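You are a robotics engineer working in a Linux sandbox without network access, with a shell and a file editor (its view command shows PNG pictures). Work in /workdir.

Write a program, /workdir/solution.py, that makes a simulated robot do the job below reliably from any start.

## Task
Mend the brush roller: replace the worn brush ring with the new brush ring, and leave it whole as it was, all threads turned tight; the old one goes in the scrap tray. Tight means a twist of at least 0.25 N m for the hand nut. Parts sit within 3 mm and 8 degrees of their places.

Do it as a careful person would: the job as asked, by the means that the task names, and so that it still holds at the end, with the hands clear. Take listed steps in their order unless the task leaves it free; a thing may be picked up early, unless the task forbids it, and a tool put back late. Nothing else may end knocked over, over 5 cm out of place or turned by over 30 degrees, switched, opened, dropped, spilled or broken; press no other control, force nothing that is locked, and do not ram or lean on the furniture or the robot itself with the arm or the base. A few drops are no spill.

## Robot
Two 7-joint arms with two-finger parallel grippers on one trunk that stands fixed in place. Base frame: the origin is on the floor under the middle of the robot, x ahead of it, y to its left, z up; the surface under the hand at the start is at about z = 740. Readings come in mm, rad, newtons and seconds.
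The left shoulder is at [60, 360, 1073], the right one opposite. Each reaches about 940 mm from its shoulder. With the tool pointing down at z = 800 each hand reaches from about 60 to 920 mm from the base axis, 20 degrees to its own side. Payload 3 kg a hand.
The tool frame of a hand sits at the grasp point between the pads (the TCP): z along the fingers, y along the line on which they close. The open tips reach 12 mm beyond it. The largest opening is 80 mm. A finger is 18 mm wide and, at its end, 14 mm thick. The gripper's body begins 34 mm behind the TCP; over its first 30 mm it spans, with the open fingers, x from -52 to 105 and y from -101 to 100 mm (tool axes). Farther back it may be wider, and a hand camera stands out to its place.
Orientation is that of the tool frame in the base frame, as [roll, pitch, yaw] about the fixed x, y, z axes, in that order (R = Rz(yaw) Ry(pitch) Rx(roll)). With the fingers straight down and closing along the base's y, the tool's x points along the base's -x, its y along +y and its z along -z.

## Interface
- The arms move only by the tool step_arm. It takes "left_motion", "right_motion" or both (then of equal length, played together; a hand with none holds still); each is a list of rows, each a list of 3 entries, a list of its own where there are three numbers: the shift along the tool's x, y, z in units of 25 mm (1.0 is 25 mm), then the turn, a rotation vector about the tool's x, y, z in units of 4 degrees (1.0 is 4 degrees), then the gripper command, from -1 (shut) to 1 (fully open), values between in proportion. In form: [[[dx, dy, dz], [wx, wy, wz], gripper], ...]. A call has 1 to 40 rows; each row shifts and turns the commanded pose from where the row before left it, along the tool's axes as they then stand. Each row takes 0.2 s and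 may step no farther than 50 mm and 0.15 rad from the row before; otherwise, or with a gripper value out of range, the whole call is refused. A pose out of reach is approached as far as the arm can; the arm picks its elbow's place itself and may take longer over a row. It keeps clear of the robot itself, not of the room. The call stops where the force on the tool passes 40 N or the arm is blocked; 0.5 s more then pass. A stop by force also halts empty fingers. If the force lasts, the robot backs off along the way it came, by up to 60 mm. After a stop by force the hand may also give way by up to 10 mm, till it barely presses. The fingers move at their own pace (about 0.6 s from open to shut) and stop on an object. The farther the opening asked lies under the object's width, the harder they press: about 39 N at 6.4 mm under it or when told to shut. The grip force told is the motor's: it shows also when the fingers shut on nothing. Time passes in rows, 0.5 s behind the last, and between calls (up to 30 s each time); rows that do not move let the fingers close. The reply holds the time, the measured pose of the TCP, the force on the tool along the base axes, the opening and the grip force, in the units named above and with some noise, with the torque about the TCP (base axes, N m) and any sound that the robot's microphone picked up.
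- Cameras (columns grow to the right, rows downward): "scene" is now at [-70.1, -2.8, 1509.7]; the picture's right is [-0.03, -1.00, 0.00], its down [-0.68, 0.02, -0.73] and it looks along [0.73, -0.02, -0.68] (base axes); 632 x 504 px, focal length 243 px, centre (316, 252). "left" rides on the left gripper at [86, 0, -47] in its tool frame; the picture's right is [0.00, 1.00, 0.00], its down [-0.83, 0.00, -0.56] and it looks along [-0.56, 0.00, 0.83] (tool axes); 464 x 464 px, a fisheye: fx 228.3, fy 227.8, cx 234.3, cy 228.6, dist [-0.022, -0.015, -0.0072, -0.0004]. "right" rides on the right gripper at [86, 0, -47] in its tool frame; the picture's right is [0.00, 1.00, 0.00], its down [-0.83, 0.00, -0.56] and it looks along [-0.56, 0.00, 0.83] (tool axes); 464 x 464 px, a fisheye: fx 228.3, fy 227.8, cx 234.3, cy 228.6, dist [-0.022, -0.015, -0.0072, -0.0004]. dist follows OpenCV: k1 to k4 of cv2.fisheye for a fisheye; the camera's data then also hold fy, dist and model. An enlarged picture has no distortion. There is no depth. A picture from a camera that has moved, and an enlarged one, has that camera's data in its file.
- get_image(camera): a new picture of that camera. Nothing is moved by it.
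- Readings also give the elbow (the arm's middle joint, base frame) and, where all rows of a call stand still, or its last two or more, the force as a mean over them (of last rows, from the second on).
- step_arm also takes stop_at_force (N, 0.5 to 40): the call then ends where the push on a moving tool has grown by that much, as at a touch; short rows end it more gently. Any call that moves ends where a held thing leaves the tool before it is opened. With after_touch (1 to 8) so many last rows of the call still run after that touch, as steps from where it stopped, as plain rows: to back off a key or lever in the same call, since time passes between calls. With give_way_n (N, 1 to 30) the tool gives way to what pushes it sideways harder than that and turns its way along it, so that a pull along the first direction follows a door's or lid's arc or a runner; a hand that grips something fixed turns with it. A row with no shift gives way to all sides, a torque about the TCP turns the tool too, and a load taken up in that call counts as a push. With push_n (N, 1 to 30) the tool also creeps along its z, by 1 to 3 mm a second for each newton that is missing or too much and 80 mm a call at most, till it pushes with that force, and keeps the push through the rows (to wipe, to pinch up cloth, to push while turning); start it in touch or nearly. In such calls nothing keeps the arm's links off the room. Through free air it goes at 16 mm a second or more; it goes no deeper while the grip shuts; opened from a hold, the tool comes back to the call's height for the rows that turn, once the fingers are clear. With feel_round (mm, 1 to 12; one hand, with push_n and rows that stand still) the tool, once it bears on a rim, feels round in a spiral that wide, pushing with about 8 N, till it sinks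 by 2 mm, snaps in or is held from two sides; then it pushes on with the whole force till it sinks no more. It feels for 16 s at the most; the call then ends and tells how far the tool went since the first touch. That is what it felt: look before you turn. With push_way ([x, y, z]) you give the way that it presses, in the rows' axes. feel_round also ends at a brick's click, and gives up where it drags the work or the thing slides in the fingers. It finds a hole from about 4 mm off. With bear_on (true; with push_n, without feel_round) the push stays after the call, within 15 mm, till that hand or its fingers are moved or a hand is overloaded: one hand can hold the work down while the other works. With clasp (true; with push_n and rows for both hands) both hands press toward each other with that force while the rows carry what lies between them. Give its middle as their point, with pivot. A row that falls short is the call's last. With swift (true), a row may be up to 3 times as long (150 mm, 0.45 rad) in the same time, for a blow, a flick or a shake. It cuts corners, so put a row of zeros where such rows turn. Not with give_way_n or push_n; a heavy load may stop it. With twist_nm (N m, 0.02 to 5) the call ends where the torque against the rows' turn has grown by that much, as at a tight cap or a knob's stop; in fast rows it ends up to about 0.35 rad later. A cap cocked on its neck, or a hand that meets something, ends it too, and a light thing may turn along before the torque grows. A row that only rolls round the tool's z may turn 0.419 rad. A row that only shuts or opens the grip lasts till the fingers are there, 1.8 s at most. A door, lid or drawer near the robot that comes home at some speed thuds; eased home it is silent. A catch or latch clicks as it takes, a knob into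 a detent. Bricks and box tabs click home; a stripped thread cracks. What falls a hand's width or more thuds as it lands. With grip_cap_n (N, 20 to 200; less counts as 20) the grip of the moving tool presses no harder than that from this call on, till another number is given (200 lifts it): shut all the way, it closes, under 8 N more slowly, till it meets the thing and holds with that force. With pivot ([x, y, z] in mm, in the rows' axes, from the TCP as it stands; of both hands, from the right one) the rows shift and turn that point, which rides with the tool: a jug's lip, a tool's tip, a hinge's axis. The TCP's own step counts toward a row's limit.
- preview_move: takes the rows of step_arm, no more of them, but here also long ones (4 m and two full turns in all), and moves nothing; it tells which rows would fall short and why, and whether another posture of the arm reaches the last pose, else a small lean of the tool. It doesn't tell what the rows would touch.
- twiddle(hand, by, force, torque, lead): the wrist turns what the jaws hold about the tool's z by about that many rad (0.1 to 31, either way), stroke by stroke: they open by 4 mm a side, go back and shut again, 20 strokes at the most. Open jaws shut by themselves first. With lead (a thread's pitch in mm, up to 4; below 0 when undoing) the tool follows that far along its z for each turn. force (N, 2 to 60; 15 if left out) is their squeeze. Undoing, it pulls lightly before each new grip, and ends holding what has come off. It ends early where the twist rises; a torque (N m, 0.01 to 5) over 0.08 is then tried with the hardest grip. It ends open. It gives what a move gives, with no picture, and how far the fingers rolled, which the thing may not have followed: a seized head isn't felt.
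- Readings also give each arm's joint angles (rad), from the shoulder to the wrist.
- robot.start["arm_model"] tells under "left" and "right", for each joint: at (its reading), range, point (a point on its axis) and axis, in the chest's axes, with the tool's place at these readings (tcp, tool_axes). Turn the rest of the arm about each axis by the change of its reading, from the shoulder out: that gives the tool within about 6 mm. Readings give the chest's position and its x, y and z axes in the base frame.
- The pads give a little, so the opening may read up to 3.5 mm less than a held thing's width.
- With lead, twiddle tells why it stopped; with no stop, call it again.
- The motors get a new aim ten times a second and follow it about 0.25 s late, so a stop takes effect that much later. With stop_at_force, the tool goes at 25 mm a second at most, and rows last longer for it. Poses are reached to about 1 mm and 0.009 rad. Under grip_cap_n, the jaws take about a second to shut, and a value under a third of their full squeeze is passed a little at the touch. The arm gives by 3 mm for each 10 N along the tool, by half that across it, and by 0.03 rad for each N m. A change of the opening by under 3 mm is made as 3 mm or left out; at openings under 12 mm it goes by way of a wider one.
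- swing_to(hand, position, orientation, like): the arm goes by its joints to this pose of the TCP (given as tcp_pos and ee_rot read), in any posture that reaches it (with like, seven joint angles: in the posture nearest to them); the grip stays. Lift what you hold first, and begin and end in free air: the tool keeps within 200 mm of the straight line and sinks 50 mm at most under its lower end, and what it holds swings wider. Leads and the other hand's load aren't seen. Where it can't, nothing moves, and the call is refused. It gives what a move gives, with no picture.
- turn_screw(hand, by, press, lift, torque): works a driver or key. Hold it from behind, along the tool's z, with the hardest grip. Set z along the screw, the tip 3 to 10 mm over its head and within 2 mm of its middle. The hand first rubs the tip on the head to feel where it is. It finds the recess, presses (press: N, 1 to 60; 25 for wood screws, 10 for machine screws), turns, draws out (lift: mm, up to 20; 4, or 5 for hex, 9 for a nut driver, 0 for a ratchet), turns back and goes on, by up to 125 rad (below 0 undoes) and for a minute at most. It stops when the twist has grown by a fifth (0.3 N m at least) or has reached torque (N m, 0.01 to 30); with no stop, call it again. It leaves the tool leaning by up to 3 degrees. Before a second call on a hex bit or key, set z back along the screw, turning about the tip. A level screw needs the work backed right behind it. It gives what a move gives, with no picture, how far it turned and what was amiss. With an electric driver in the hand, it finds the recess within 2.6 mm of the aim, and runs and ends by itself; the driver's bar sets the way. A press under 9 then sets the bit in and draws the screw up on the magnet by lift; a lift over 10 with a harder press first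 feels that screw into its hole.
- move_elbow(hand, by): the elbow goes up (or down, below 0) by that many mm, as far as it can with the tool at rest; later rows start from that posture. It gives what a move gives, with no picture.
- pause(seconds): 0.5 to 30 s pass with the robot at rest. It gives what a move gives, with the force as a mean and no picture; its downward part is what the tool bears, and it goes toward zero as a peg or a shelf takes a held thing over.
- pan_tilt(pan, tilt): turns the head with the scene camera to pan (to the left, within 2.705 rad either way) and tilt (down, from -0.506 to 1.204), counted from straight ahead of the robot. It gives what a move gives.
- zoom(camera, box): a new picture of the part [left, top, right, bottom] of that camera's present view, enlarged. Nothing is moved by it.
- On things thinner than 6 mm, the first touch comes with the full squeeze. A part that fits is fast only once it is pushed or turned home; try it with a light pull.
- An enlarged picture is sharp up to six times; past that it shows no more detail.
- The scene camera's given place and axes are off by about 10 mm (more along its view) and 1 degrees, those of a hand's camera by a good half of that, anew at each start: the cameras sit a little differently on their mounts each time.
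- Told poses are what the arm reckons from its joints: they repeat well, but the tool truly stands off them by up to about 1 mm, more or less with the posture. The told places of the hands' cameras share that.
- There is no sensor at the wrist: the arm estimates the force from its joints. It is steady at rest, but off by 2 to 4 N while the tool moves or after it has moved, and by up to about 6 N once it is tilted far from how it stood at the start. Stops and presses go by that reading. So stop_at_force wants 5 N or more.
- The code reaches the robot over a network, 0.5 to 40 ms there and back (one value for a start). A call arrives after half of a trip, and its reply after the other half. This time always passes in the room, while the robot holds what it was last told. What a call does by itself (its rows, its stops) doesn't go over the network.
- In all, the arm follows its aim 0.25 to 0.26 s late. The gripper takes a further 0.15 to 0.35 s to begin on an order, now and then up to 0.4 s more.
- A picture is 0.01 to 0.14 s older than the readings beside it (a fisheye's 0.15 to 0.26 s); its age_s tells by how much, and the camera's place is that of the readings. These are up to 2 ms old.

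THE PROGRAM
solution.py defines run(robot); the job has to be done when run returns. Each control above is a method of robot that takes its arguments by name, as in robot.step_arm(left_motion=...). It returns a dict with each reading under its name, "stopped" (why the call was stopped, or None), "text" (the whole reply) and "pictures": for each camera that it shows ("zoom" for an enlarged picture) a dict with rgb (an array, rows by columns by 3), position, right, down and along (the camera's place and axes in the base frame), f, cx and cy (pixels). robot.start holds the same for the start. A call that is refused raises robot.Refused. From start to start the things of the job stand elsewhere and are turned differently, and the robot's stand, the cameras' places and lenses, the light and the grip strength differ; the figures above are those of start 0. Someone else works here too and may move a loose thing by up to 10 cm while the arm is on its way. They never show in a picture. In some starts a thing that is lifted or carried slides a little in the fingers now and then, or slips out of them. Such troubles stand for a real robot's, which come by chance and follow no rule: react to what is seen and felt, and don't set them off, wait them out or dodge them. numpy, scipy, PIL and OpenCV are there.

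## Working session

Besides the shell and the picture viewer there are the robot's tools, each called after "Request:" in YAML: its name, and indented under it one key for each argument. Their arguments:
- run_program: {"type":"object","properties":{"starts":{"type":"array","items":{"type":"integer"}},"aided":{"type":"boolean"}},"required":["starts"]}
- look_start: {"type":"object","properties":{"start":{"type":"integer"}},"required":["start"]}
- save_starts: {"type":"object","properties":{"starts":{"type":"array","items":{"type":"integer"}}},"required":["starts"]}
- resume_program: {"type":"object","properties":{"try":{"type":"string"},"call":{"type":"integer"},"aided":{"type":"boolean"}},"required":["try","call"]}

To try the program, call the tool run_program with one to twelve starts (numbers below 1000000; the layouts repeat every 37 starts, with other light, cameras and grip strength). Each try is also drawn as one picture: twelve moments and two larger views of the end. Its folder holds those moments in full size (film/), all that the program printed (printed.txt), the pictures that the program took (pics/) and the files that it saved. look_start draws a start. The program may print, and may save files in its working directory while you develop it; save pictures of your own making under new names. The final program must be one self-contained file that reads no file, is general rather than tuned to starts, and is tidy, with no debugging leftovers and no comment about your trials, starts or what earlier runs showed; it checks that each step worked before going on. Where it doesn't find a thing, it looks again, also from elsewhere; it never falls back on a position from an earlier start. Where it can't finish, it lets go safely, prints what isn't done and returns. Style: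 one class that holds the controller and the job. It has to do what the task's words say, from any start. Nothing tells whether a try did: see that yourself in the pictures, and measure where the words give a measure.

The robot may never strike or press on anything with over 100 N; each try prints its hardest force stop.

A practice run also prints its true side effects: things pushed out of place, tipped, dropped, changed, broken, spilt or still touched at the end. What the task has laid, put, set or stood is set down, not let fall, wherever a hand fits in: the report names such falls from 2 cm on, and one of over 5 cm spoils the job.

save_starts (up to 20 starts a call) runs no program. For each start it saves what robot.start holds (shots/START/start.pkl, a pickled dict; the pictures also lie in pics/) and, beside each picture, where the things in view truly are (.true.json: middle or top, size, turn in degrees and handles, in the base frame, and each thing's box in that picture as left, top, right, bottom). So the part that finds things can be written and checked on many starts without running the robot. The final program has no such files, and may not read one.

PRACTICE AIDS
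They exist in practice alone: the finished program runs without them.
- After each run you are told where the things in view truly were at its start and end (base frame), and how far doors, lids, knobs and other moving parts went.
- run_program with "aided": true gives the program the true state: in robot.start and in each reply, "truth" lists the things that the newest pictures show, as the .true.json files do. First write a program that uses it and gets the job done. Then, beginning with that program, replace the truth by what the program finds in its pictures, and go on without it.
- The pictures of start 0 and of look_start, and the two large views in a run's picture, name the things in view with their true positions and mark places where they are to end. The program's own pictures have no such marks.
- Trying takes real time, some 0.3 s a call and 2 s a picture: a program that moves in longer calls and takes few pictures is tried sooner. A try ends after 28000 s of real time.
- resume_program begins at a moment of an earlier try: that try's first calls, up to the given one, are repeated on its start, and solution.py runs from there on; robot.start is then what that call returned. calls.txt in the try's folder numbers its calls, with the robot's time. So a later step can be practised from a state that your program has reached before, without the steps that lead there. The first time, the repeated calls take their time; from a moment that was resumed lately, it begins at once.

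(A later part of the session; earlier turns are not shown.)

```bash
cd /workdir && ls && ls dev && wc -l dev/job.py && ls runs | tail -20
```

```text
dev
m1.png
mont.py
pics
runs
shots
solution.py
start0
v.png
base.py
cat.py
coarse.py
e1.py
e2.py
e3.py
e4.py
e5.py
e6.py
ed.py
errs.py
grid.py
job.py
job_v1.py
job_v10.py
job_v11.py
job_v12.py
job_v2.py
job_v3.py
job_v4.py
job_v5.py
job_v6.py
job_v7.py
job_v8.py
job_v9.py
kin.py
m.png
mk.sh
off.py
rect.py
res.sh
show.sh
t_108.py
t_cal.py
t_coarse.py
t_cock.py
t_drift.py
t_far.py
t_far2.py
t_meet.py
t_solid.py
t_tray.py
t_tray2.py
t_wood.py
wrap.py
x1.py
x10.py
x108.py
x11.py
x110.py
x12.py
x13.py
x2.py
x3.py
x4.py
x5.py
x5004.py
x5a.py
x6.py
x6a.py
x7.py
x8.py
x9.py
xcock.py
xr.py
xstop.py
1533 dev/job.py
075_start5000
075_start5001
075_start5002
075_start5003
075_start5004
075_start5005
075_start5006
075_start5007
075_start5008
075_start5009
075_start5010
075_start5011
076_start5004
077_start5004
078_start131
078_start132
078_start133
078_start134
078_start135
078_start136
```

```bash
cd /workdir && sed -n 1,520p dev/job.py
```

```text
"""Mend the washer brush roller: swap its worn brush ring for the new one.

The roller is a stack of parts on an upright hexagonal shaft, clamped by a hand nut. The parts
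above the worn ring are taken off one by one and laid on the bench, the worn ring goes to the
scrap tray, and the stack is built up again with the new ring.

The shaft stands far above the lower parts, so they are gripped with a leaning hand. Its camera
then looks down the bore of the held part, which is how part and shaft are lined up.

Lengths are in mm and angles in degrees. A hand's stance is its grip point, its heading (the
compass direction of its camera side) and its lean (from straight down toward that heading).
"""
from collections import namedtuple
from contextlib import suppress
from itertools import chain, islice, product

import cv2
import numpy as np
from scipy.optimize import differential_evolution, least_squares, minimize

Kind = namedtuple("Kind", "height radius width bite offset lean period outline colour band solid")
Place = namedtuple("Place", "top yaw tilt score", defaults=(0.0, np.zeros(2), 0.0))
Hold = namedtuple("Hold", "name slant yaw")
Stance = namedtuple("Stance", "hand point heading lean")
View = namedtuple("View", "camera picture origin axes")


class Trouble(Exception):
    """A step did not work."""


def polygon(radii, angles, depth):
    """Evenly spaced points and tangents of a closed outline, depth below a part's top."""
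    angles = np.radians(angles)
    corners = np.column_stack([radii * np.cos(angles), radii * np.sin(angles)])
    corners = np.vstack([corners, corners[:1]])
    sides = np.diff(corners, axis=0)
    lengths = np.linalg.norm(sides, axis=1)
    starts = np.r_[0, np.cumsum(lengths)]
    along = np.arange(0.4, starts[-1], 0.8)
    side = np.searchsorted(starts, along) - 1
    tangents = sides[side] / lengths[side, None]
    return corners[side] + tangents * (along - starts[side])[:, None], tangents, depth


def circle(radius, depth=0.0, lobes=0.0):
    angles = np.arange(0, 360, 2.0)
    return polygon(radius * (1 + lobes * np.cos(np.radians(6 * angles))), angles, depth)


def hexagon(across_flats, depth=0.0):
    return polygon(across_flats / np.sqrt(3), np.arange(0, 360, 60.0), depth)


def teeth(depth):
    angles = (np.arange(0, 360, 30.0)[:, None] + [-10.5, -3.5, 3.5, 10.5]).ravel()
    return polygon(np.tile([23.7, 29.0, 29.0, 23.7], 12), angles, depth)


def brush_ring(lean, colour, bristles, hub):
    solid = [(21, 0, 10, hub), (27.5, 10, 11, hub), (46, 11, 31, bristles), (27.5, 31, 32, hub)]
    return Kind(32, 47, 41.2, 8.5, 0, lean, 60, [hexagon(20), circle(21), circle(27.5, 10)],
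                colour, (32, 42, 11), solid)


# width is what the jaws read on a part, bite how far they reach below its top, offset how far their
# middle is from its axis, and lean that of the hand which fits it. period is the turn after which it
# fits again (0 if round), band the radii and depth at which it shows its colour, and solid its shape
# as cylinders: radius, upper and lower depth, colour.
KINDS = {
    "hand nut": Kind(23, 22, 39.5, 13, 0, 0, 60,
                     [circle(5.35, 0, 0.08), circle(17.1, 0, 0.085), circle(19.95, 2, 0.085)],
                     "red", (8, 15, 0), [(20, 0, 15, "red"), (14, 15, 23, "brass")]),
    "sprocket": Kind(20, 29, 37.4, 9.5, 0, 50, 60, [hexagon(20), circle(19), teeth(14)],
                     "grey", (13, 17, 0), [(19, 0, 14, "grey"), (26.5, 14, 20, "grey")]),
    "end disc": Kind(16, 42, 37.6, 9, 0, 50, 0, [circle(11.6), circle(19), circle(42, 12)],
                     "grey", (24, 38, 12), [(19, 0, 12, "grey"), (42, 12, 16, "grey")]),
    "spacer": Kind(12, 25, 49, 8.5, 0, 50, 0, [circle(11.6, 1), circle(12.8), circle(25)],
                   "orange", (15, 23, 0), [(25, 0, 12, "orange")]),
    "top ring": brush_ring(55, "green", "green", "grey"),
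    "worn ring": brush_ring(62, "brown", "dark", "wood"),
    "new ring": brush_ring(62, "green", "green", "grey"),
    "shaft": Kind(0, 12, 0, 0, 0, 55, 60, [circle(4.1), hexagon(12.8, 20), hexagon(19.2, 26)],
                  None, None, None),
}
# The same parts lying on their heads. Those wider than the jaws are pinched between bore and rim.
UPTURNED = "upturned "
KINDS.update({UPTURNED + name: KINDS[name]._replace(**underside) for name, underside in {
    "hand nut": dict(width=27.5, bite=5, colour="brass", band=(7, 12, 0),
                     outline=[circle(5.8), circle(14), circle(19.95, 9.5, 0.085)]),
    "sprocket": dict(width=56, bite=8, band=(13, 22, 0), outline=[hexagon(20), teeth(0)]),
    "end disc": dict(width=34, bite=6, offset=24.7, lean=0, band=(16, 38, 0),
                     outline=[circle(11.6), circle(42)]),
    **{ring: dict(width=36, bite=4, offset=28.5, lean=35, band=(32, 42, 1),
                  outline=[hexagon(20), circle(27.5)])
       for ring in ("top ring", "worn ring", "new ring")}}.items()})
STACK = ["hand nut", "sprocket", "end disc", "top ring", "spacer", "worn ring"]

BENCH = 740.0            # first guess of the bench's height
NUT_TOP = 213.0          # heights over the bench
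STUD_TOP = 210.0
TRAVEL = 262.0
RING_HEIGHT = 32.0
PITCH = 1.5
NUT_TORQUE = 0.55
TRAY = (160.0, 150.0, 35.0)
TRAY_FLOOR = 4.0
WALL_ROOM = 8.0          # kept from the tray's wall

SIDE = {"left": 1, "right": -1}
FINGER = 14.0            # thickness at the tip
GRIP_AHEAD = 4.0         # the grip point lies this far beyond the TCP
PAD_EDGE = np.array([[9.0, 8.5], [6.5, 11.0]])
HAND_BOXES = [((-19, 19), (-101, 101), (-105, -37)),
              ((-52, -29), (-18, 18), (-84, -47)),
              ((74, 110), (-15, 15), (-86, -53))]
FAST, STEADY, SLOW = 30.0, 5.0, 2.0     # mm a row
ROW_TURN = 0.14                         # rad a row at most
LEANS = (0, 20, 35, -20, 50, -35)
BOWS = (0.0, 0.2, 0.5, 0.9)
TRIES = 14
DRAG = 80.0
TOUCH = 8.0                             # N
VIEWPOINTS = [(310, 20, 70), (260, 15, 50), (240, 35, 90), (200, 0, 45), (200, -15, 110), (150, 20, 70),
              (130, 45, 110), (110, 35, 50), (90, 55, 55), (75, 62, 130)]     # heading, lean, height
CELL = 4.0                              # mm, of the maps of the bench
REACH = 1200.0                          # to either side


def rotation(vector):
    return cv2.Rodrigues(np.asarray(vector, float))[0]


def rotation_vector(matrix):
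    return cv2.Rodrigues(matrix)[0].ravel()


def spin(yaw):
    return rotation([0, 0, np.radians(yaw)])


def up(height):
    return np.array([0.0, 0.0, height])


def wrap(angle, period):
    return (angle + period / 2) % period - period / 2 if period else 0.0


def square(middle, half, step):
    """The points of a level grid round a point; its rows run along x."""
    ticks = np.arange(-round(half / step), round(half / step) + 1) * step
    return np.dstack(np.meshgrid(ticks, ticks, [0.0], indexing="ij")) + middle


def apart(points, point):
    """Level distances."""
    return np.linalg.norm(points[..., :2] - point[:2], axis=-1)


def other(hand):
    return "right" if hand == "left" else "left"


def tool_axes(heading, lean):
    return spin(heading) @ rotation([0, -np.radians(lean), 0]) @ np.diag([1.0, -1.0, -1.0])


def tool_pose(stance):
    axes = tool_axes(stance.heading, stance.lean)
    return stance.point - GRIP_AHEAD * axes[:, 2], axes


def raised(stance, by):
    return stance._replace(point=stance.point + up(by))


def drawn_aside(stance, by):
    """A stance shifted toward its arm's own side."""
    return stance._replace(point=stance.point + [0, by * SIDE[stance.hand], 0])


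def at_height(stance, height):
    return stance._replace(point=np.r_[stance.point[:2], height])


def axis_of(place):
    return rotation(np.radians([*place.tilt, 0]))[:, 2]


def is_askew(place):
    return np.linalg.norm(place.tilt) > 6


def between(start, goal, share, bow=0.0):
    """A stance on the way between two others; a bow bends that way to where the arm turns freely."""
    point, heading, lean = (a + share * (b - a) for a, b in zip(start[1:], goal[1:]))
    point[:2] += bow * np.sin(np.pi * share) * ([400, 250 * SIDE[goal.hand]] - point[:2])
    return Stance(goal.hand, point, heading, lean)


class BrushRollerJob:
    """The robot's controller, its sight, and the steps of the job."""

    def __init__(self, robot):
        self.robot = robot
        self.reading = robot.start
        self.opening = {hand: 80.0 for hand in SIDE}
        self.aim = {hand: self.measured_pose(hand) for hand in SIDE}
        self.mount_error = {camera: np.zeros(6) for camera in ("scene", "left", "right")}
        self.calibrated = set()
        self.stuck = set()
        self.rest_posture = {}
        self.mount = {}
        for hand in SIDE:
            view = self.view(hand, robot.start["pictures"][hand])
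            position, axes = self.aim[hand]
            self.mount[hand] = axes.T @ (view.origin - position), axes.T @ view.axes
        self.bench = BENCH
        self.wood = {}
        self.scene_shift = np.zeros(3)
        self.lying = {}
        self.held = {}
        self.lost = {}
        self.clutter = np.zeros((0, 4))
        self.stack = NUT_TOP
        self.wall_room = WALL_ROOM
        self.shaft = self.nut_axis = self.tray = self.bare = self.worker = self.topmost = None

    # ------------------------------------------------------------------ motion

    def measured_pose(self, hand):
        roll, pitch, yaw = self.reading[hand + "_ee_rot"]
        axes = rotation([0, 0, yaw]) @ rotation([0, pitch, 0]) @ rotation([roll, 0, 0])
        return np.array(self.reading[hand + "_tcp_pos"], float), axes

    def stance(self, hand):
        """The stance that the hand was last told to take."""
        position, axes = self.aim[hand]
        heading = np.degrees(np.arctan2(axes[0, 1], -axes[1, 1]))
        middle = (np.degrees(self.reading[hand + "_joint angles"][6]) - 200) * SIDE[hand]
        lean = np.degrees(np.arctan2(axes[2, 0], -axes[2, 2]))
        return Stance(hand, position + GRIP_AHEAD * axes[:, 2],
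                      middle + wrap(heading - middle, 360), lean)

    def gap(self, hand):
        return self.reading[hand + "_finger_gap"]

    def play(self, hand, steps, **options):
        """Plays (shift, turn) steps in the tool's axes; tells why the call stopped, if it did."""
        grip = self.opening[hand] / 40 - 1
        rows = [[(shift / 25).tolist(), (np.degrees(turn) / 4).tolist(), grip]
                for shift, turn in steps]
        self.reading = self.robot.step_arm(**{hand + "_motion": rows}, **options)
        return self.reading["stopped"]

    def hold_still(self, hand, rows, **options):
        return self.play(hand, [(np.zeros(3), np.zeros(3))] * rows, **options)

    def move(self, goal, pace=FAST, guard=None, bow=0.0):
        """Moves to a stance; False if the hand was stopped or fell short."""
        hand, start = goal.hand, self.stance(goal.hand)
        way = [between(start, goal, share, bow).point for share in np.linspace(0, 1, 21)]
        length = 20 * np.linalg.norm(np.diff(way, axis=0), axis=1).max()
        rows = max(length / pace, np.hypot(goal.heading - start.heading, goal.lean - start.lean) / 5)
        shares = np.linspace(0, 1, int(rows) + 2 + 2 * (rows > 1 and pace > STEADY))[1:]
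        if pace > STEADY:
            shares = (shares + (1 - np.cos(np.pi * shares)) / 2) / 2
        steps = []
        position, axes = self.aim[hand]
        for share in np.r_[shares, 1.0]:
            pose = tool_pose(between(start, goal, share, bow))
            shift, turn = axes.T @ (pose[0] - position), rotation_vector(axes.T @ pose[1])
            parts = int(np.linalg.norm(turn) / ROW_TURN) + 1
            steps += [(shift, turn / parts)] + [(np.zeros(3), turn / parts)] * (parts - 1)
            position, axes = pose
        options = {"stop_at_force": guard} if guard else {}
        stopped = any(self.play(hand, steps[i:i + 40], **options) for i in range(0, len(steps), 40))
        now = self.measured_pose(hand)
        miss = max(np.linalg.norm(now[0] - position),
                   80 * np.linalg.norm(rotation_vector(axes.T @ now[1])))
        self.aim[hand] = now if stopped or miss > 1 else (position, axes)
        self.check_hold(hand)
        return not stopped and miss < 4

    def arrive(self, goal, pace=FAST, guard=None, bow=0.0):
        """Moves to a stance, and if that fails tries the rest of the way gently."""
        return self.move(goal, pace, guard, bow) or self.move(goal, STEADY, guard or 12)

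    def go(self, goal, pace=FAST, guard=None, bow=0.0):
        if not self.arrive(goal, pace, guard, bow):
            self.stuck.add(goal.hand)
            raise Trouble(f"the {goal.hand} hand could not get to {goal.point.round()}")

    def sink(self, goal, pace):
        """Lowers a hand to a stance, past mere jolts; False once something bears it up."""
        height = np.inf
        while not self.move(goal, pace, TOUCH):
            height, before = self.stance(goal.hand).point[2], height
            if height > before - 1.5:
                return False
        return True

    def rise(self, hand, height, pace=FAST, guard=None):
        now = self.stance(hand)
        if now.point[2] < height - 2:
            self.go(at_height(now, height), pace, guard)

    def ceiling(self, *stances):
        """The height at which a hand passes over everything; it takes more if it leans far."""
        return self.bench + TRAVEL + 70 * any(not -40 < stance.lean < 75 for stance in stances)

    def travel(self, goal):
        """Goes up, across and down to a stance, no higher than what stands on the way asks for."""
        start = self.stance(goal.hand)
        height, ceiling = max(start.point[2], goal.point[2]), self.ceiling(start, goal)
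        while height < ceiling and not self.way_is_clear(start, goal, height):
            height = min(height + 40, ceiling)
        self.rise(goal.hand, min(height, ceiling))
        across = at_height(goal, max(min(height, ceiling), goal.point[2]))
        bow = next((bow for bow in BOWS if self.posture(across, bow, True)), BOWS[-1])
        if not self.arrive(across, bow=bow):
            self.rise(goal.hand, ceiling)
            across = at_height(goal, max(ceiling, goal.point[2]))
            self.go(across, bow=BOWS[-1])
        if across.point[2] > goal.point[2]:
            self.go(goal)

    def set_jaws(self, hand, opening):
        if opening != self.opening[hand] or not opening:
            self.opening[hand] = float(opening)
            self.hold_still(hand, 3)

    def retire(self, hand):
        """Takes a hand up and out to its own side, and unwinds its arm if that has got twisted."""
        side = SIDE[hand]
        rest = Stance(hand, np.array([400.0, 520 * side, self.bench + 400]), -180.0 * side, 0.0)
        there = np.linalg.norm(self.stance(hand).point - rest.point) < 20
        if not there:
            self.rise(hand, self.ceiling(self.stance(hand)))
            there = self.move(rest, bow=0.3)
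        joints = self.reading[hand + "_joint angles"]
        plain = self.rest_posture.setdefault(hand, joints)
        if not there or np.abs(np.subtract(joints, plain)).max() > 1:
            self.move(at_height(self.stance(hand), rest.point[2]))
            with suppress(self.robot.Refused):
                self.reading = self.robot.swing_to(hand=hand, position=tool_pose(rest)[0].tolist(),
                                                   orientation=[np.pi, 0.0, np.pi], like=plain)
                self.aim[hand] = self.measured_pose(hand)
            self.go(rest)

    def check_hold(self, hand):
        """Notices when the part in a hand is gone."""
        hold = self.held.get(hand)
        if hold and (self.gap(hand) < KINDS[hold.name].width - 5
                     or "left the tool" in (self.reading["stopped"] or "")):
            self.release(hand)
            self.lose(hold.name, self.stance(hand).point, "slipped out of the fingers")

    def forget(self, name, near):
        """Notes that a part has to be looked for before the next attempt at a step."""
        self.lying.pop(name, None)
        self.lost[name.removeprefix(UPTURNED)] = near

    def lose(self, name, near, how):
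        self.forget(name, near)
        raise Trouble(f"the {name} {how}")

    # ------------------------------------------------------------------ reach and clearance

    def arm_at(self, hand, joints):
        """The tool's pose and each joint's point and axis, in the base frame."""
        model = self.robot.start["arm_model"][hand]
        turn = np.array(self.robot.start["chest axes"]).T
        shift = np.array(self.robot.start["chest position"], float)
        points, axes = [], []
        for point, axis, angle in zip(np.array(model["point"]), np.array(model["axis"]),
                                      joints - model["at"]):
            points.append(turn @ point + shift)
            axes.append(turn @ axis)
            turn = turn @ rotation(axis * angle)
            shift = points[-1] - turn @ point
        return (turn @ model["tcp"] + shift, turn @ np.array(model["tool_axes"]).T,
                np.array(points), np.array(axes))

    def posture(self, goal, bow=0.0, all_the_way=False):
        """Joint points and axes with which the arm would take a stance; None if out of reach."""
        hand, start = goal.hand, self.stance(goal.hand)
        joints = np.array(self.reading[hand + "_joint angles"], float)
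        low, high = np.array(self.robot.start["arm_model"][hand]["range"]).T + [[0.12], [-0.12]]
        low[3] = 0.6
        for share in np.linspace(0, 1, 13)[1:]:
            position, axes = tool_pose(between(start, goal, share, bow))
            for _ in range(20 if share == 1 else 6):
                at, turned, points, hinges = self.arm_at(hand, joints)
                error = np.r_[(position - at) / 300, rotation_vector(axes @ turned.T)]
                if np.linalg.norm(error) < (0.002 if share == 1 else 0.01):
                    break
                jacobian = np.vstack([np.cross(hinges, at - points).T / 300, hinges.T])
                change = jacobian.T @ np.linalg.solve(jacobian @ jacobian.T + 0.003 * np.eye(6), error)
                joints = np.clip(joints + np.clip(change, -0.3, 0.3), low, high)
            else:
                if all_the_way or share == 1:
                    return None
        return points, hinges

    def obstacles(self, without=None):
        """What stands on the bench, as upright cylinders: x, y, radius, height of the top."""
        rows = [np.r_[place.top[:2], KINDS[name].radius, place.top[2]]
                for name, place in self.lying.items() if name != without]
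        rows += [np.r_[self.shaft.top[:2], radius, self.bench + height] for radius, height in
                 ((68, 14), (48, min(self.stack, 172)), (30, self.stack), (12, NUT_TOP))]
        for along in np.linspace(-1, 1, 9):
            for wall in ((along, 1), (along, -1), (1, along), (-1, along)):
                offset = spin(self.tray.yaw)[:2, :2] @ np.multiply(wall, TRAY[:2]) / 2
                rows.append(np.r_[self.tray.top[:2] + offset, self.wall_room, self.bench + TRAY[2]])
        return np.vstack(rows + [self.clutter])

    def clearance(self, balls, obstacles):
        """The least distance from balls (x, y, z, radius) to the obstacles."""
        middle = balls[:, :2].mean(axis=0)
        near = obstacles[np.linalg.norm(obstacles[:, :2] - middle, axis=1) < 450]
        beside = np.linalg.norm(balls[:, None, :2] - near[:, :2], axis=2) - near[:, 2]
        above = balls[:, 2:3] - near[:, 3]
        distance = np.hypot(np.maximum(beside, 0), np.maximum(above, 0)) - balls[:, 3:]
        return distance.min(initial=np.inf)

    def room_round(self, name, spot, obstacles):
        """How far a part lying at a spot would be from the obstacles."""
        return self.clearance(np.array([np.r_[spot[:2], 0, KINDS[name].radius]]), obstacles)

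    def hand_balls(self, stance, opening):
        """The hand, its camera and the last link of the wrist as balls in the base frame."""
        balls = [(x, y, z, 0) for xs, ys, zs in HAND_BOXES for x in xs for z in zs
                 for y in np.linspace(*ys, int(ys[1] / 10) + 2)]
        balls += [(0, sign * (opening / 2 + out), z, 11)
                  for sign in (1, -1) for out, z in ((6, 2), (17, -25))]
        balls += [(0, 0, z, 48) for z in (-150, -200, -250)]
        balls = np.array(balls, float)
        position, axes = tool_pose(stance)
        balls[:, :3] = balls[:, :3] @ axes.T + position
        return balls

    def way_is_clear(self, start, goal, height):
        """Whether a hand and what it holds can cross from one stance to another at a height."""
        hold = self.held.get(goal.hand)
        obstacles = self.obstacles()
        turns_far = abs(goal.heading - start.heading) + abs(goal.lean - start.lean) > 70
        if turns_far and not hold:
            return False
        for share in np.linspace(0, 1, 25 if turns_far else 9):
            stance = at_height(between(start, goal, share), height)
            balls = [self.hand_balls(stance, 80)]
            if hold:
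                kind = KINDS[hold.name]
                balls.append([np.r_[stance.point - up(10), kind.radius + kind.offset]])
            wrist = stance.point - 214 * tool_pose(stance)[1][:, 2]
            if (self.clearance(np.vstack(balls), obstacles) < 15
                    or self.clearance(np.array([np.r_[wrist, 160]]), obstacles) < 0):
                return False
        return self.posture(at_height(goal, height), all_the_way=True) is not None

    def can_take(self, stance, opening=80, without=None, room=12):
        """Whether the arm reaches a stance, and the hover over it, without touching anything."""
        obstacles = self.obstacles(without)
        balls = self.hand_balls(stance, opening)
        if (balls[balls[:, 3] == 0, 2].min() < self.bench + 3
                or self.clearance(balls, obstacles) < room):
            return False
        hover = at_height(stance, self.ceiling(stance))
        for bow in (BOWS[0], BOWS[-1]):
            posture = self.posture(stance, bow)
            if posture and self.posture(hover, bow):
                break
        else:
            return False
        points, hinges = posture
        elbow, wrist = points[3], points[4]
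        forearm = [np.r_[wrist + s * (elbow - wrist) + offset * hinges[5], radius]
                   for s in (0, 0.2, 0.4) for offset, radius in ((0, 62), (-85, 48))]
        return self.clearance(np.array(forearm), obstacles) > room + 8

    def grip_stance(self, hand, name, top, heading, lean, tilt=0.0):
        """The stance in which the pads bite a part; tilt is the lean of the part's own axis."""
        kind, slant, axes = KINDS[name], np.radians(lean - tilt), tool_axes(heading, tilt)
        tip = ((PAD_EDGE - [0, GRIP_AHEAD]) @ [abs(np.sin(slant)), np.cos(slant)]).max()
        return Stance(hand, top + axes @ [0, kind.offset, kind.bite - tip], float(heading), float(lean))

    def open_for(self, name):
        kind = KINDS[name]
        return min(kind.width + (8 if kind.offset else 22), 80)

    def fits(self, hand, name, top, heading, lean, tilt=0.0, room=12):
        stance = self.grip_stance(hand, name, top, heading, lean, tilt)
        return self.can_take(stance, self.open_for(name), name, room)

    def rule_out(self, point, radius):
        """Keeps parts from being laid round a point."""
        inside = apart(self.bare, point) < radius
        self.bare[inside, 2] = np.minimum(self.bare[inside, 2], 1)

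    def free_spots(self, name, near):
        """Where on the bare bench a part's top could come to lie, near and roomy spots first."""
        kind = KINDS[name]
        obstacles = self.obstacles(name)
        spots = self.bare[self.bare[:, 2] > kind.radius + 30]
        cost = np.linalg.norm(spots[:, :2] - near[:2], axis=1) - 1.5 * np.minimum(spots[:, 2], 130)
        for spot in spots[np.argsort(cost)[:900], :2]:
            if self.room_round(name, spot, obstacles) > 30:
                yield np.r_[spot, self.bench + kind.height]

    # ------------------------------------------------------------------ pictures

    def view(self, camera, picture):
        """A picture with its camera's pose, corrected by what is known of the mount."""
        axes = np.column_stack([picture["right"], picture["down"], picture["along"]])
        error = self.mount_error[camera]
        origin = picture["position"] + axes @ error[:3]
        if camera == "scene":
            origin = origin + self.scene_shift
```

```bash
cd /workdir && sed -n 520,1030p dev/job.py
```

```text
            origin = origin + self.scene_shift
        return View(camera, picture, origin, axes @ rotation(error[3:]))

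    def snap(self, camera):
        return self.view(camera, self.robot.get_image(camera=camera)["pictures"][camera])

    def close_up(self, hand, middle, radius):
        """An enlarged picture of the level disc round a point, by a hand's camera."""
        position, axes = self.measured_pose(hand)
        shift, turn = self.mount[hand]
        lens = dict(self.robot.start["pictures"][hand], position=position + axes @ shift)
        lens["right"], lens["down"], lens["along"] = (axes @ turn).T
        rim = [middle + spin(angle)[:, 0] * radius for angle in range(0, 360, 30)]
        pixels = self.project(self.view(hand, lens), np.array(rim))
        centre = (pixels.max(axis=0) + pixels.min(axis=0)) / 2
        size = lens["rgb"].shape[0]
        half = np.clip(np.ptp(pixels, axis=0).max() / 2, size / 12, size / 3)
        centre = np.clip(centre, half + 1, size - half - 1)
        box = [int(round(edge)) for edge in np.r_[centre - half, centre + half]]
        return self.view(hand, self.robot.zoom(camera=hand, box=box)["pictures"]["zoom"])

    def project(self, view, points):
        picture = view.picture
        ray = (points - view.origin) @ view.axes
        off_axis = np.maximum(np.linalg.norm(ray[..., :2], axis=-1), 1e-9)
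        if picture.get("model") == "fisheye":
            angle = np.arctan2(off_axis, ray[..., 2])
            bent = angle * (1 + sum(k * angle ** (2 * i + 2) for i, k in enumerate(picture["dist"])))
            scale = np.where(angle < 1.1, bent / off_axis, 1e3)
        else:
            scale = 1 / np.maximum(ray[..., 2], 1e-3)
        focal = [picture["f"], picture.get("fy", picture["f"])]
        return ray[..., :2] * scale[..., None] * focal + [picture["cx"], picture["cy"]]

    @staticmethod
    def cast(view, points, middle):
        """Where a camera sees points on the level plane through a point, counted from that point."""
        rays = points - view.origin
        return (view.origin + rays * (middle[2] - view.origin[2]) / rays[..., 2:] - middle)[..., :2]

    def rectify(self, view, middle, half, step):
        """The log colours of a level square round a point (NaN out of view)."""
        pixels = self.project(view, square(middle, half, step)) - 0.5
        blur = max(0.6, 0.5 * step * view.picture["f"] / np.linalg.norm(middle - view.origin))
        image = cv2.GaussianBlur(view.picture["rgb"].astype(np.float32), (0, 0), blur)
        return cv2.remap(np.log(image + 8), np.clip(pixels, -10, 1e4).astype(np.float32), None,
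                         cv2.INTER_LINEAR, borderValue=(np.nan,) * 3)

    def learn_wood(self, view, middle):
        """Notes the commonest tint round a point, the bench's; all colours are judged against it."""
        plane = self.rectify(view, np.r_[middle[:2], self.bench], 300, CELL).reshape(-1, 3)
        tints = (plane - plane[:, 1:2])[np.isfinite(plane[:, 1])][:, [0, 2]]
        likes = [np.linalg.norm(tints - tint, axis=1) < 0.05 for tint in tints[::97]]
        self.wood[view.camera] = np.median(tints[max(likes, key=np.sum)], axis=0)

    def colours(self, view, middle, half, step):
        """Masks of each colour over a level square."""
        plane = self.rectify(view, middle, half, step)
        red, blue = ((plane - plane[..., 1:2])[..., [0, 2]] - self.wood[view.camera]).transpose(2, 0, 1)
        wood, brown = np.hypot(red, blue) < 0.085, (red > -0.15) & (red < 0.3) & (abs(blue) < 0.25)
        shade = np.median(plane[wood, 1]) if wood.any() else 0.0
        return {"seen": np.isfinite(red),
                "wood": wood,
                "brown": brown,
                "dark": brown & (plane[..., 1] < shade - 0.45),
                "red": (red > 0.15) & (blue > -0.1) & (red + blue > 0.35),
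                "orange": (red > 0.18) & (blue < -0.08) & (blue > -red - 0.35),
                "yellow": (blue < -0.35) & (abs(red) < 0.3),
                "brass": (blue < -0.2) & (red > -0.3),
                "green": (red < -0.4) & (blue < 0.3),
                "grey": (red > -0.36) & (red < -0.06) & (blue > 0.1)}

    def colour_share(self, view, middle, half, step, colour, band):
        """For each place of a part's top, the share of a band round it that has the colour."""
        inner, outer, depth = band
        radius = apart(square(np.zeros(3), outer, step), np.zeros(2))
        kernel = ((radius >= inner) & (radius <= outer)).astype(np.float32)
        mask = self.colours(view, middle - up(depth), half, step)[colour].astype(np.float32)
        return cv2.filter2D(mask, -1, kernel / kernel.sum(), borderType=cv2.BORDER_CONSTANT)

    def edges(self, view, middle, half, step):
        """Edge directions over a level square as doubled angles, evened out in contrast."""
        plane = self.rectify(view, middle, half, step)
        dx, dy = (np.nan_to_num(d) for d in np.gradient(cv2.GaussianBlur(plane, (0, 0), 1), axis=(0, 1)))
        energy = (dx * dx + dy * dy).sum(axis=2)
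        norm = 0.5 * energy + cv2.GaussianBlur(energy, (0, 0), 3) + 1e-4
        return np.dstack([(dy * dy - dx * dx).sum(axis=2), -2 * (dx * dy).sum(axis=2)]) / norm[..., None]

    @staticmethod
    def doubled(tangents):
        return np.column_stack([tangents[:, 0] ** 2 - tangents[:, 1] ** 2,
                                2 * tangents[:, 0] * tangents[:, 1]])

    @staticmethod
    def peak(score, middle, step):
        index = np.unravel_index(np.argmax(score), score.shape)
        return middle + np.r_[(np.array(index) - len(score) // 2) * step, 0], float(score[index])

    def match(self, view, name, middle, reach, step):
        """The best match of a part's outline and colour within reach of a point."""
        kind = KINDS[name]
        half, span = reach + kind.radius + 4, int(kind.radius / step) + 3
        fields = {depth: self.edges(view, middle - up(depth), half, step)
                  for depth in {line[2] for line in kind.outline}}
        grid = square(middle, half, step)
        weight = (apart(grid, middle) <= reach) * 1.0
        for known, place in self.lying.items():
            weight *= known == name or apart(grid, place.top) > 30
        if kind.colour:
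            share = self.colour_share(view, middle, half, step, kind.colour, kind.band)
            weight *= np.clip(share / 0.4, 0, 1)
        best = Place(middle)
        for yaw in np.arange(0, kind.period or 1, 6.0):
            turn, score = spin(yaw)[:2, :2], 0
            for points, tangents, depth in kind.outline:
                kernel = np.zeros((2 * span + 1, 2 * span + 1, 2), np.float32)
                cells = np.round(points @ turn.T / step).astype(int) + span
                np.add.at(kernel, tuple(cells.T), self.doubled(tangents @ turn.T) / len(points))
                score += sum(cv2.filter2D(fields[depth][..., i], -1, kernel[..., i]) for i in (0, 1))
            top, value = self.peak(score * weight / len(kind.outline), middle, step)
            if value > best.score:
                best = Place(top, yaw, score=value)
        return best

    def refine(self, view, name, place, free="xyw"):
        """Fits a part's outline closely; free names what may change: x, y, z, w (yaw), t (tilt)."""
        kind = KINDS[name]
        chosen = [i for i, key in enumerate("xyzwtt") if key in free and (key != "w" or kind.period)]
        start = np.r_[place.top, place.yaw, place.tilt]
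        unit = np.array([1.0, 1.0, 3.0, 3.0, 3.0, 3.0])
        for step in (0.5, 0.25):
            middle = start[:3].copy()
            fields = {depth: self.edges(view, middle - up(depth), kind.radius + 8, step)
                      for depth in {line[2] for line in kind.outline}}

            def misfit(change):
                pose = start.copy()
                pose[chosen] += change * unit[chosen]
                turn = rotation(np.radians([pose[4], pose[5], 0])) @ spin(pose[3])
                total = 0.0
                for points, tangents, depth in kind.outline:
                    line = points @ turn[:, :2].T - depth * turn[:, 2] + pose[:3]
                    cells = self.cast(view, line, middle - up(depth)) / step + len(fields[depth]) // 2
                    found = cv2.remap(fields[depth], cells[None, :, ::-1].astype(np.float32), None,
                                      cv2.INTER_LINEAR)[0]
                    total += (found * self.doubled(tangents @ turn[:2, :2].T)).sum(axis=1).mean()
                return -total / len(kind.outline)

            simplex = np.vstack([np.zeros(len(chosen)), step * np.eye(len(chosen))])
            fit = minimize(misfit, simplex[0], method="Nelder-Mead",
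                           options={"initial_simplex": simplex, "xatol": 0.02, "fatol": 1e-3})
            start[chosen] += fit.x * unit[chosen]
        return Place(start[:3], wrap(start[3], kind.period), start[4:], -fit.fun)

    def sight(self, hand, name, top, reach=12, free="xyw"):
        """Looks for a part near a point with a hand's camera; None if it is not there."""
        if reach > 30:
            view = self.close_up(hand, top, KINDS[name].radius + reach)
            top, reach = self.match(view, name, top, reach, 1.0).top, 10
        view = self.close_up(hand, top, KINDS[name].radius + reach + 4)
        rough = self.match(view, name, top, reach, 0.6)
        place = self.refine(view, name, rough, free)
        return place if min(rough.score, place.score) > 0.25 else None

    def fit_solid(self, views, name, middle):
        """The pose in which a part's shape best covers its colours; it scores if it also stands out."""
        kind, half = KINDS[name], 110
        rim = np.array([spin(angle)[:, 0] for angle in range(0, 360, 15)])
        cylinders = [np.vstack([radius * rim + up(depth - kind.height / 2) for depth in (upper, lower)])
                     for radius, upper, lower, _ in kind.solid]
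        evidence = []
        for view in views:
            masks = self.colours(view, middle, half, 1.0)
            evidence.append(np.array([0.0 * masks["wood"]] + [2.0 * masks[c[3]] - 1 for c in kind.solid]))

        def painted(pose):
            axes = tool_axes(*pose[3:])
            for view, maps in zip(views, evidence):
                labels = np.zeros(maps.shape[1:], np.uint8)
                eye = (view.origin - pose[:3]) @ axes[:, 2]
                for index in np.argsort([-abs(eye - points[:, 2].mean()) for points in cylinders]):
                    cells = self.cast(view, cylinders[index] @ axes.T + pose[:3], middle) + half
                    hull = cv2.convexHull((16 * cells[:, ::-1]).astype(np.int32))
                    cv2.fillConvexPoly(labels, hull, int(index) + 1, shift=4)
                yield labels, maps

        def cover(pose):
            return np.concatenate([maps[(labels[labels > 0], *np.nonzero(labels))]
                                   for labels, maps in painted(pose)])

        bounds = [(middle[0] - 45, middle[0] + 45), (middle[1] - 45, middle[1] + 45),
                  (self.bench + kind.height / 2 - 2, self.bench + 60), (-270, 270), (0, 180)]
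        pose = differential_evolution(lambda pose: -cover(pose).sum(), bounds, strategy="rand1bin",
                                      popsize=12, maxiter=70, recombination=0.9, polish=False, seed=0).x
        top = pose[:3] - tool_axes(*pose[3:])[:, 2] * kind.height / 2
        widest = kind.solid.index(max(kind.solid)) + 1
        around = np.concatenate([maps[widest, (cv2.dilate(labels, np.ones((31, 31))) > 0) & (labels == 0)]
                                 for labels, maps in painted(pose)])
        return Place(top, 0.0, -pose[4] * spin(pose[3])[:2, 1], cover(pose).mean() - np.mean(around > 0))

    def look_down_on(self, point, height):
        """Brings a hand's camera over a point, the working hand's if it can; gives the hand."""
        above = np.r_[point[:2], self.bench + height]
        ways = [*product(self.hands(), (130, 90, 200, 270, 330), [35.0], [0]),
                *product(self.hands(), [180], (0.0, -15.0), (0, 80))]
        for hand, heading, lean, short in ways:
            stance = Stance(hand, above - [short, 0, 0], -heading * SIDE[hand], lean)
            if self.can_take(stance):
                self.use(hand)
                self.travel(stance)
                return hand
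        return self.look_down_on(point, TRAVEL) if height < TRAVEL else None

    def viewpoints(self, hand, top):
        stances = [Stance(hand, top + up(height), -heading * SIDE[hand], lean)
                   for heading, lean, height in VIEWPOINTS]
        return [stance for stance in stances if self.can_take(stance, room=15)]

    def look_round(self, hand, top, radius):
        """Close-ups of the surroundings of a point from as many sides as a hand can get to."""
        views = []
        for stance in self.viewpoints(hand, top):
            with suppress(Trouble):
                self.travel(stance)
                views.append(self.close_up(hand, top, radius))
        return views

    def fit_mount(self, hand, rays, top):
        """Corrects a hand camera's mount until its rays meet; gives that point and their misses."""
        def misfit(values):
            self.mount_error[hand] = values[:6] * [1, 1, 1, 0.01, 0.01, 0.01]
            errors = [values[:3] / 15, values[3:6] / 2.5, [(values[8] - top[2]) / 8]]
            for picture, ray in rays:
                view = self.view(hand, picture)
                seen = (values[6:] - view.origin) @ view.axes
                errors.append(seen[:2] - ray[:2] * seen[2] / ray[2])
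            return np.concatenate(errors)

        fit = least_squares(misfit, np.r_[np.zeros(6), top], loss="soft_l1", f_scale=0.6)
        return fit.x[6:], np.abs(misfit(fit.x)[7:]).reshape(-1, 2).max(axis=1)

    def calibrate(self, hand, name, top):
        """Finds how a hand's camera sits from several views of one part; gives the part's top."""
        pictures = [view.picture for view in self.look_round(hand, top, KINDS[name].radius + 24)]
        found = top
        for reach in (22, 4):
            rays = []
            for view in (self.view(hand, picture) for picture in pictures):
                place = self.refine(view, name, self.match(view, name, found, reach, 0.6), "xyzw")
                if place.score > 0.25:
                    rays.append((view.picture, (place.top - view.origin) @ view.axes))
            found, misses = self.fit_mount(hand, rays, top)
        if np.sum(misses < 1.5) < max(3, 0.7 * len(pictures)):
            self.mount_error[hand] = np.zeros(6)
            return None
        self.calibrated.add(hand)
        return found

    def calibrate_on_bench(self, hand):
        """Calibrates a hand's camera on a level part, first on that seen from the most sides."""
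        tops = {name: place.top for name, place in self.lying.items() if not place.tilt.any()}
        sides = {name: len(self.viewpoints(hand, top)) for name, top in tops.items()}
        missed = []
        for name in sorted(sides, key=sides.get, reverse=True):
            if sides[name] < 3 or self.calibrate(hand, name, tops[name]) is not None:
                break
            missed.append(name)
            self.forget(name, tops[name])
        if missed:
            raise Trouble(f"the {hand} hand does not see the {' and the '.join(missed)} clearly")

    # ------------------------------------------------------------------ the bench as a whole

    def find_roller(self, view, middle):
        """The nut's top: a red knob over two green rings."""
        score = self.colour_share(view, middle + up(NUT_TOP), 800, CELL, "red", (0, 16, 4))
        toward = np.r_[(view.origin - middle)[:2], 0]
        for height in (45, 133):
            front = middle + up(height) + 45 * toward / np.linalg.norm(toward)
            score = score * self.colour_share(view, front, 800, CELL, "green", (0, 14, 0))
        top, value = self.peak(score, middle + up(NUT_TOP), CELL)
        return Place(top, score=value) if value > 0.1 else None

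    def find_ring(self, view, middle, roller):
        """The new ring: green bristles round a pale hub, away from the roller."""
        middle = middle + up(RING_HEIGHT)
        score = (self.colour_share(view, middle, 800, CELL, "green", (28, 44, 16))
                 * self.colour_share(view, middle, 800, CELL, "grey", (0, 22, 2))
                 * (0.3 + self.colour_share(view, middle, 800, CELL, "wood", (62, 76, 20))))
        score[apart(square(middle, 800, CELL), roller) < 85] = 0
        top, value = self.peak(score, middle, CELL)
        return Place(top, score=value) if value > 0.2 else None

    def find_tray(self, view, middle, half):
        """The scrap tray: a yellow box with bare bench round it; its top is its floor."""
        middle = np.r_[middle[:2], self.bench + TRAY[2] * 0.6]
        masks = self.colours(view, middle, half, CELL)
        evidence = masks["yellow"].astype(np.float32) - masks["wood"]
        grid = square(np.zeros(3), 136, CELL)[..., :2]
        best = None
        for yaw in range(0, 180, 6):
            beyond = (np.abs(grid @ spin(yaw)[:2, :2]) - np.array(TRAY[:2]) / 2).max(axis=2)
            kernel = ((beyond < 0) / np.sum(beyond < 0)
                      - ((beyond > 0) & (beyond < 25)) / np.sum(beyond < 0)).astype(np.float32)
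            score = cv2.filter2D(evidence, -1, kernel, borderType=cv2.BORDER_CONSTANT)
            inside = cv2.filter2D(masks["yellow"].astype(np.float32), -1, np.maximum(kernel, 0))
            top, value = self.peak(score * (inside > 0.3), middle, CELL)
            if value > (best.score if best else 0.5):
                best = Place(np.r_[top[:2], self.bench + TRAY_FLOOR], yaw, score=value)
        return best

    def hidden(self, view, grid, margin):
        """Which points of a level grid lie at or behind the roller, the tray or a known part."""
        hidden = np.zeros(grid.shape[:2], bool)
        obstacles = self.obstacles()
        for x, y, radius, top in obstacles[:len(obstacles) - len(self.clutter)]:
            for z in np.r_[np.arange(self.bench, top, 20), top]:
                stretch = (view.origin[2] - grid[0, 0, 2]) / (view.origin[2] - z)
                shadow = view.origin[:2] + stretch * ([x, y] - view.origin[:2])
                hidden |= apart(grid, shadow) < stretch * radius + margin
        return hidden

    def wood_behind(self, views, middle):
        """Which points of a level grid have bare bench behind them, in the first view that has them."""
        wood = False
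        for view in reversed(views):
            masks = self.colours(view, middle, REACH, CELL)
            wood = np.where(masks["seen"], masks["wood"], wood)
        return wood

    def map_bench(self, views):
        """Notes the bare parts of the bench, and everything else on it as clutter."""
        middle = np.r_[self.shaft.top[0], 0, self.bench]
        grid = square(middle, REACH, CELL)
        bare = cv2.medianBlur(self.wood_behind(views, middle).astype(np.uint8), 5)
        known = self.hidden(views[0], grid, 24) | (apart(grid, self.tray.top) < 155)
        room = cv2.distanceTransform(bare, cv2.DIST_L2, 5) * CELL
        self.bare = np.dstack([grid[..., :2], room])[::5, ::5].reshape(-1, 3)
        standing = (bare == 0) & ~known
        heights = np.zeros(bare.shape)
        for height in range(15, 256, 15):
            heights[standing] = height
            standing &= ~self.wood_behind(views, middle + up(height))
        heights = cv2.dilate(heights, np.ones((4, 4)))[::4, ::4]
        cells = grid[::4, ::4, :2][heights > 0]
        clutter = np.column_stack([cells, np.full(len(cells), 10), self.bench + heights[heights > 0]])
        self.clutter = clutter[cells[:, 0] > middle[0] - 280]

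    def survey(self):
        """Finds roller, new ring and tray with the head's camera; gives the view that shows them."""
        middle = np.array([700.0, 0.0, self.bench])
        for pan, tilt in ((0.0, 0.75), (0.0, 0.8), (0.4, 0.75), (-0.4, 0.75), (0.0, 0.6)):
            self.robot.pan_tilt(pan=pan, tilt=tilt)
            view = self.snap("scene")
            self.learn_wood(view, middle)
            self.shaft = self.find_roller(view, middle)
            self.tray = self.find_tray(view, middle, 800)
            ring = self.shaft and self.find_ring(view, middle, self.shaft.top)
            if ring and self.tray:
                self.lying["new ring"] = ring
                return view
            for hand in SIDE:
                self.retire(hand)
        raise Trouble("roller, new ring and scrap tray were not all found")

    def get_bearings(self):
        """Surveys the bench, chooses the working hand and measures the roller with its camera."""
        views = [self.survey()]
        self.map_bench(views)
        for hand in SIDE:
            self.learn_wood(self.view(hand, self.robot.start["pictures"][hand]), self.shaft.top)
            self.retire(hand)
            views.append(self.snap(hand))
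        self.worker = "left" if self.shaft.top[1] > 0 else "right"
        hand = self.look_down_on(self.shaft.top, TRAVEL + 40)
        place = hand and self.sight(hand, "hand nut", self.shaft.top, 80)
        self.use(self.worker)
        top = place and self.calibrate(self.worker, "hand nut", place.top)
        if top is None:
            self.retire(self.worker)
            raise Trouble("the hand nut is not seen clearly on the roller")
        shift = np.r_[(top - self.shaft.top)[:2], top[2] - NUT_TOP - self.bench]
        self.bench += shift[2]
        self.scene_shift += shift
        self.shaft = Place(np.r_[top[:2], self.bench + STUD_TOP])
        self.tray = self.tray._replace(top=self.tray.top + shift)
        self.lying["new ring"] = Place(self.lying["new ring"].top + shift)
        self.map_bench([self.view(view.camera, view.picture) for view in views])

    # ------------------------------------------------------------------ finding parts

    def hands(self):
        """Both hands, the working one first."""
        return self.worker, other(self.worker)

    def use(self, hand):
        """Clears the other hand out of the way."""
        self.retire(other(hand))

    def seat(self, name):
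        """Where a part's top is in the whole roller."""
        above = STACK[:STACK.index("worn ring" if name == "new ring" else name)]
        return np.r_[self.shaft.top[:2], self.bench + NUT_TOP - sum(KINDS[n].height for n in above)]

    @staticmethod
    def plain_heading(hand, lean):
        return -SIDE[hand] * (90.0 if lean > 25 else 180.0)

    @staticmethod
    def headings(hand, first):
        """The headings that the wrist allows, those whole sixths of a turn from the first foremost."""
        turns = sorted(range(-330, 331, 15), key=lambda turn: (turn % 60 != 0, abs(turn)))
        return [first + turn for turn in turns if 75 <= -SIDE[hand] * (first + turn) <= 400]

    def over_shaft(self, name, height=TRAVEL):
        hand, lean = self.worker, KINDS[name].lean
        point = np.r_[self.shaft.top[:2], self.bench + height]
        return Stance(hand, point, self.plain_heading(hand, lean), lean)

    def is_at_seat(self, name, top):
        """A part that catches on the way down does so well over its seat; the nut by its thread."""
        return abs(top[2] - self.seat(name)[2]) < (4.5 if name == "hand nut" else 8)

    def find_on_shaft(self, name):
        """Looks for a part on the shaft, at its seat or caught higher up; None if it is not there."""
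        hand, seat = self.worker, self.seat(name)
        self.use(hand)
        self.travel(self.over_shaft(name))
        best, enough = None, 0.35 if name == "spacer" else 0.55     # the shaft hides the spacer's bore
        for height in np.arange(seat[2], self.bench + STUD_TOP + KINDS[name].height, 9):
            free = "xyzwt" if height > seat[2] else "xyzw"
            place = self.sight(hand, name, np.r_[seat[:2], height], 6, free)
            if place and place.score > (best.score if best else enough):
                best = place
                if self.is_at_seat(name, place.top):
                    return place._replace(top=np.r_[place.top[:2], seat[2]])
        return best if best and not is_askew(best) and best.score > 0.7 else self.find_cocked(name, best)

    def find_cocked(self, name, best):
        """Looks for a part that hangs askew on the shaft's tip, if that fits better than a level one."""
        kind = KINDS[name]
        view = self.close_up(self.worker, self.shaft.top - up(30 - kind.height), kind.radius + 18)
        for depth, angle, toward, yaw in product((33, 23), (12, 28), range(0, 360, 45),
                                                 range(0, kind.period or 1, 20)):
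            guess = Place(self.shaft.top - up(depth), yaw, angle * spin(toward)[:2, 1])
            guess = guess._replace(top=guess.top + kind.height * axis_of(guess))
            place = self.refine(view, name, guess, "xyzwt")
            on_tip = (apart(place.top, self.shaft.top) < 15
                      and -45 < place.top[2] - kind.height - self.shaft.top[2] < 5)
            if on_tip and is_askew(place) and place.score > (best.score if best else 0.5):
                best = place
        return best

    def is_seated(self, name):
        place = self.find_on_shaft(name)
        return place is not None and self.is_at_seat(name, place.top)

    def inspect(self, name, hand, heading, lean):
        """Hovers over where a loose part should lie and finds it there."""
        top = self.lying[name].top
        self.use(hand)
        if hand not in self.calibrated:
            self.calibrate_on_bench(hand)
        self.travel(Stance(hand, top + up(75), heading, lean))
        free = "xyw" if hand in self.calibrated else "xyzw"
        place = self.sight(hand, name, top, 12, free) or self.sight(hand, name, top, 40, free)
        if place is None or place.score < 0.45:
            self.calibrated &= {self.worker}
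            self.lose(name, top, "is not where it lay")
        self.lying[name] = place._replace(top=np.r_[place.top[:2], top[2]])
        return self.lying[name]

    def check_neighbours(self, point):
        """Looks whether the parts round a point still lie where they did."""
        hand = self.look_down_on(point, TRAVEL)
        for name, place in list(self.lying.items()):
            if hand and apart(place.top, point) < 260 and not self.sight(hand, name, place.top):
                self.forget(name, place.top)

    def candidates(self, hand, name, middle):
        """Points within a hand's view at which a lost part may lie."""
        kind = KINDS[name]
        middle = np.r_[middle[:2], self.bench + kind.height]
        view = self.close_up(hand, middle, 200)
        places = [self.match(view, side, middle, 150, 1.0) for side in self.sides(name)]
        points = [place.top for place in sorted(places, key=lambda p: -p.score) if place.score > 0.3]
        middle = middle - up(kind.height / 2)
        grid = square(middle, 170, 2.0)
        mask = self.colours(view, middle, 170, 2.0)[max(kind.solid)[3]] & ~self.hidden(view, grid, 4)
        share = cv2.blur(mask.astype(np.float32), (int(kind.radius),) * 2)
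        bare = self.bare[self.bare[:, 2] > 0]
        for _ in range(4):
            point, value = self.peak(share, middle, 2.0)
            share[apart(grid, point) < 60] = 0
            if value > 0.2 and apart(bare, point).min() < 15 + 60 * (apart(point, self.shaft.top) < 200):
                points.append(point)
        return [point for point in points if apart(self.clutter, point).min(initial=np.inf) > 10]

    @staticmethod
    def sides(name):
        return [side for side in (name, UPTURNED + name) if side in KINDS]

    def best_side(self, name, fit):
        """Which side of a part is up, by the better of two fits; gives that side and its place."""
        fits = [(side, fit(side)) for side in self.sides(name)]
        return max((pair for pair in fits if pair[1]), key=lambda pair: pair[1].score,
                   default=(name, Place(None)))

    def examine(self, name, point):
        """Looks closely at what may be a lost part and notes how it lies; False if it is not that."""
        kind = KINDS[name]
```

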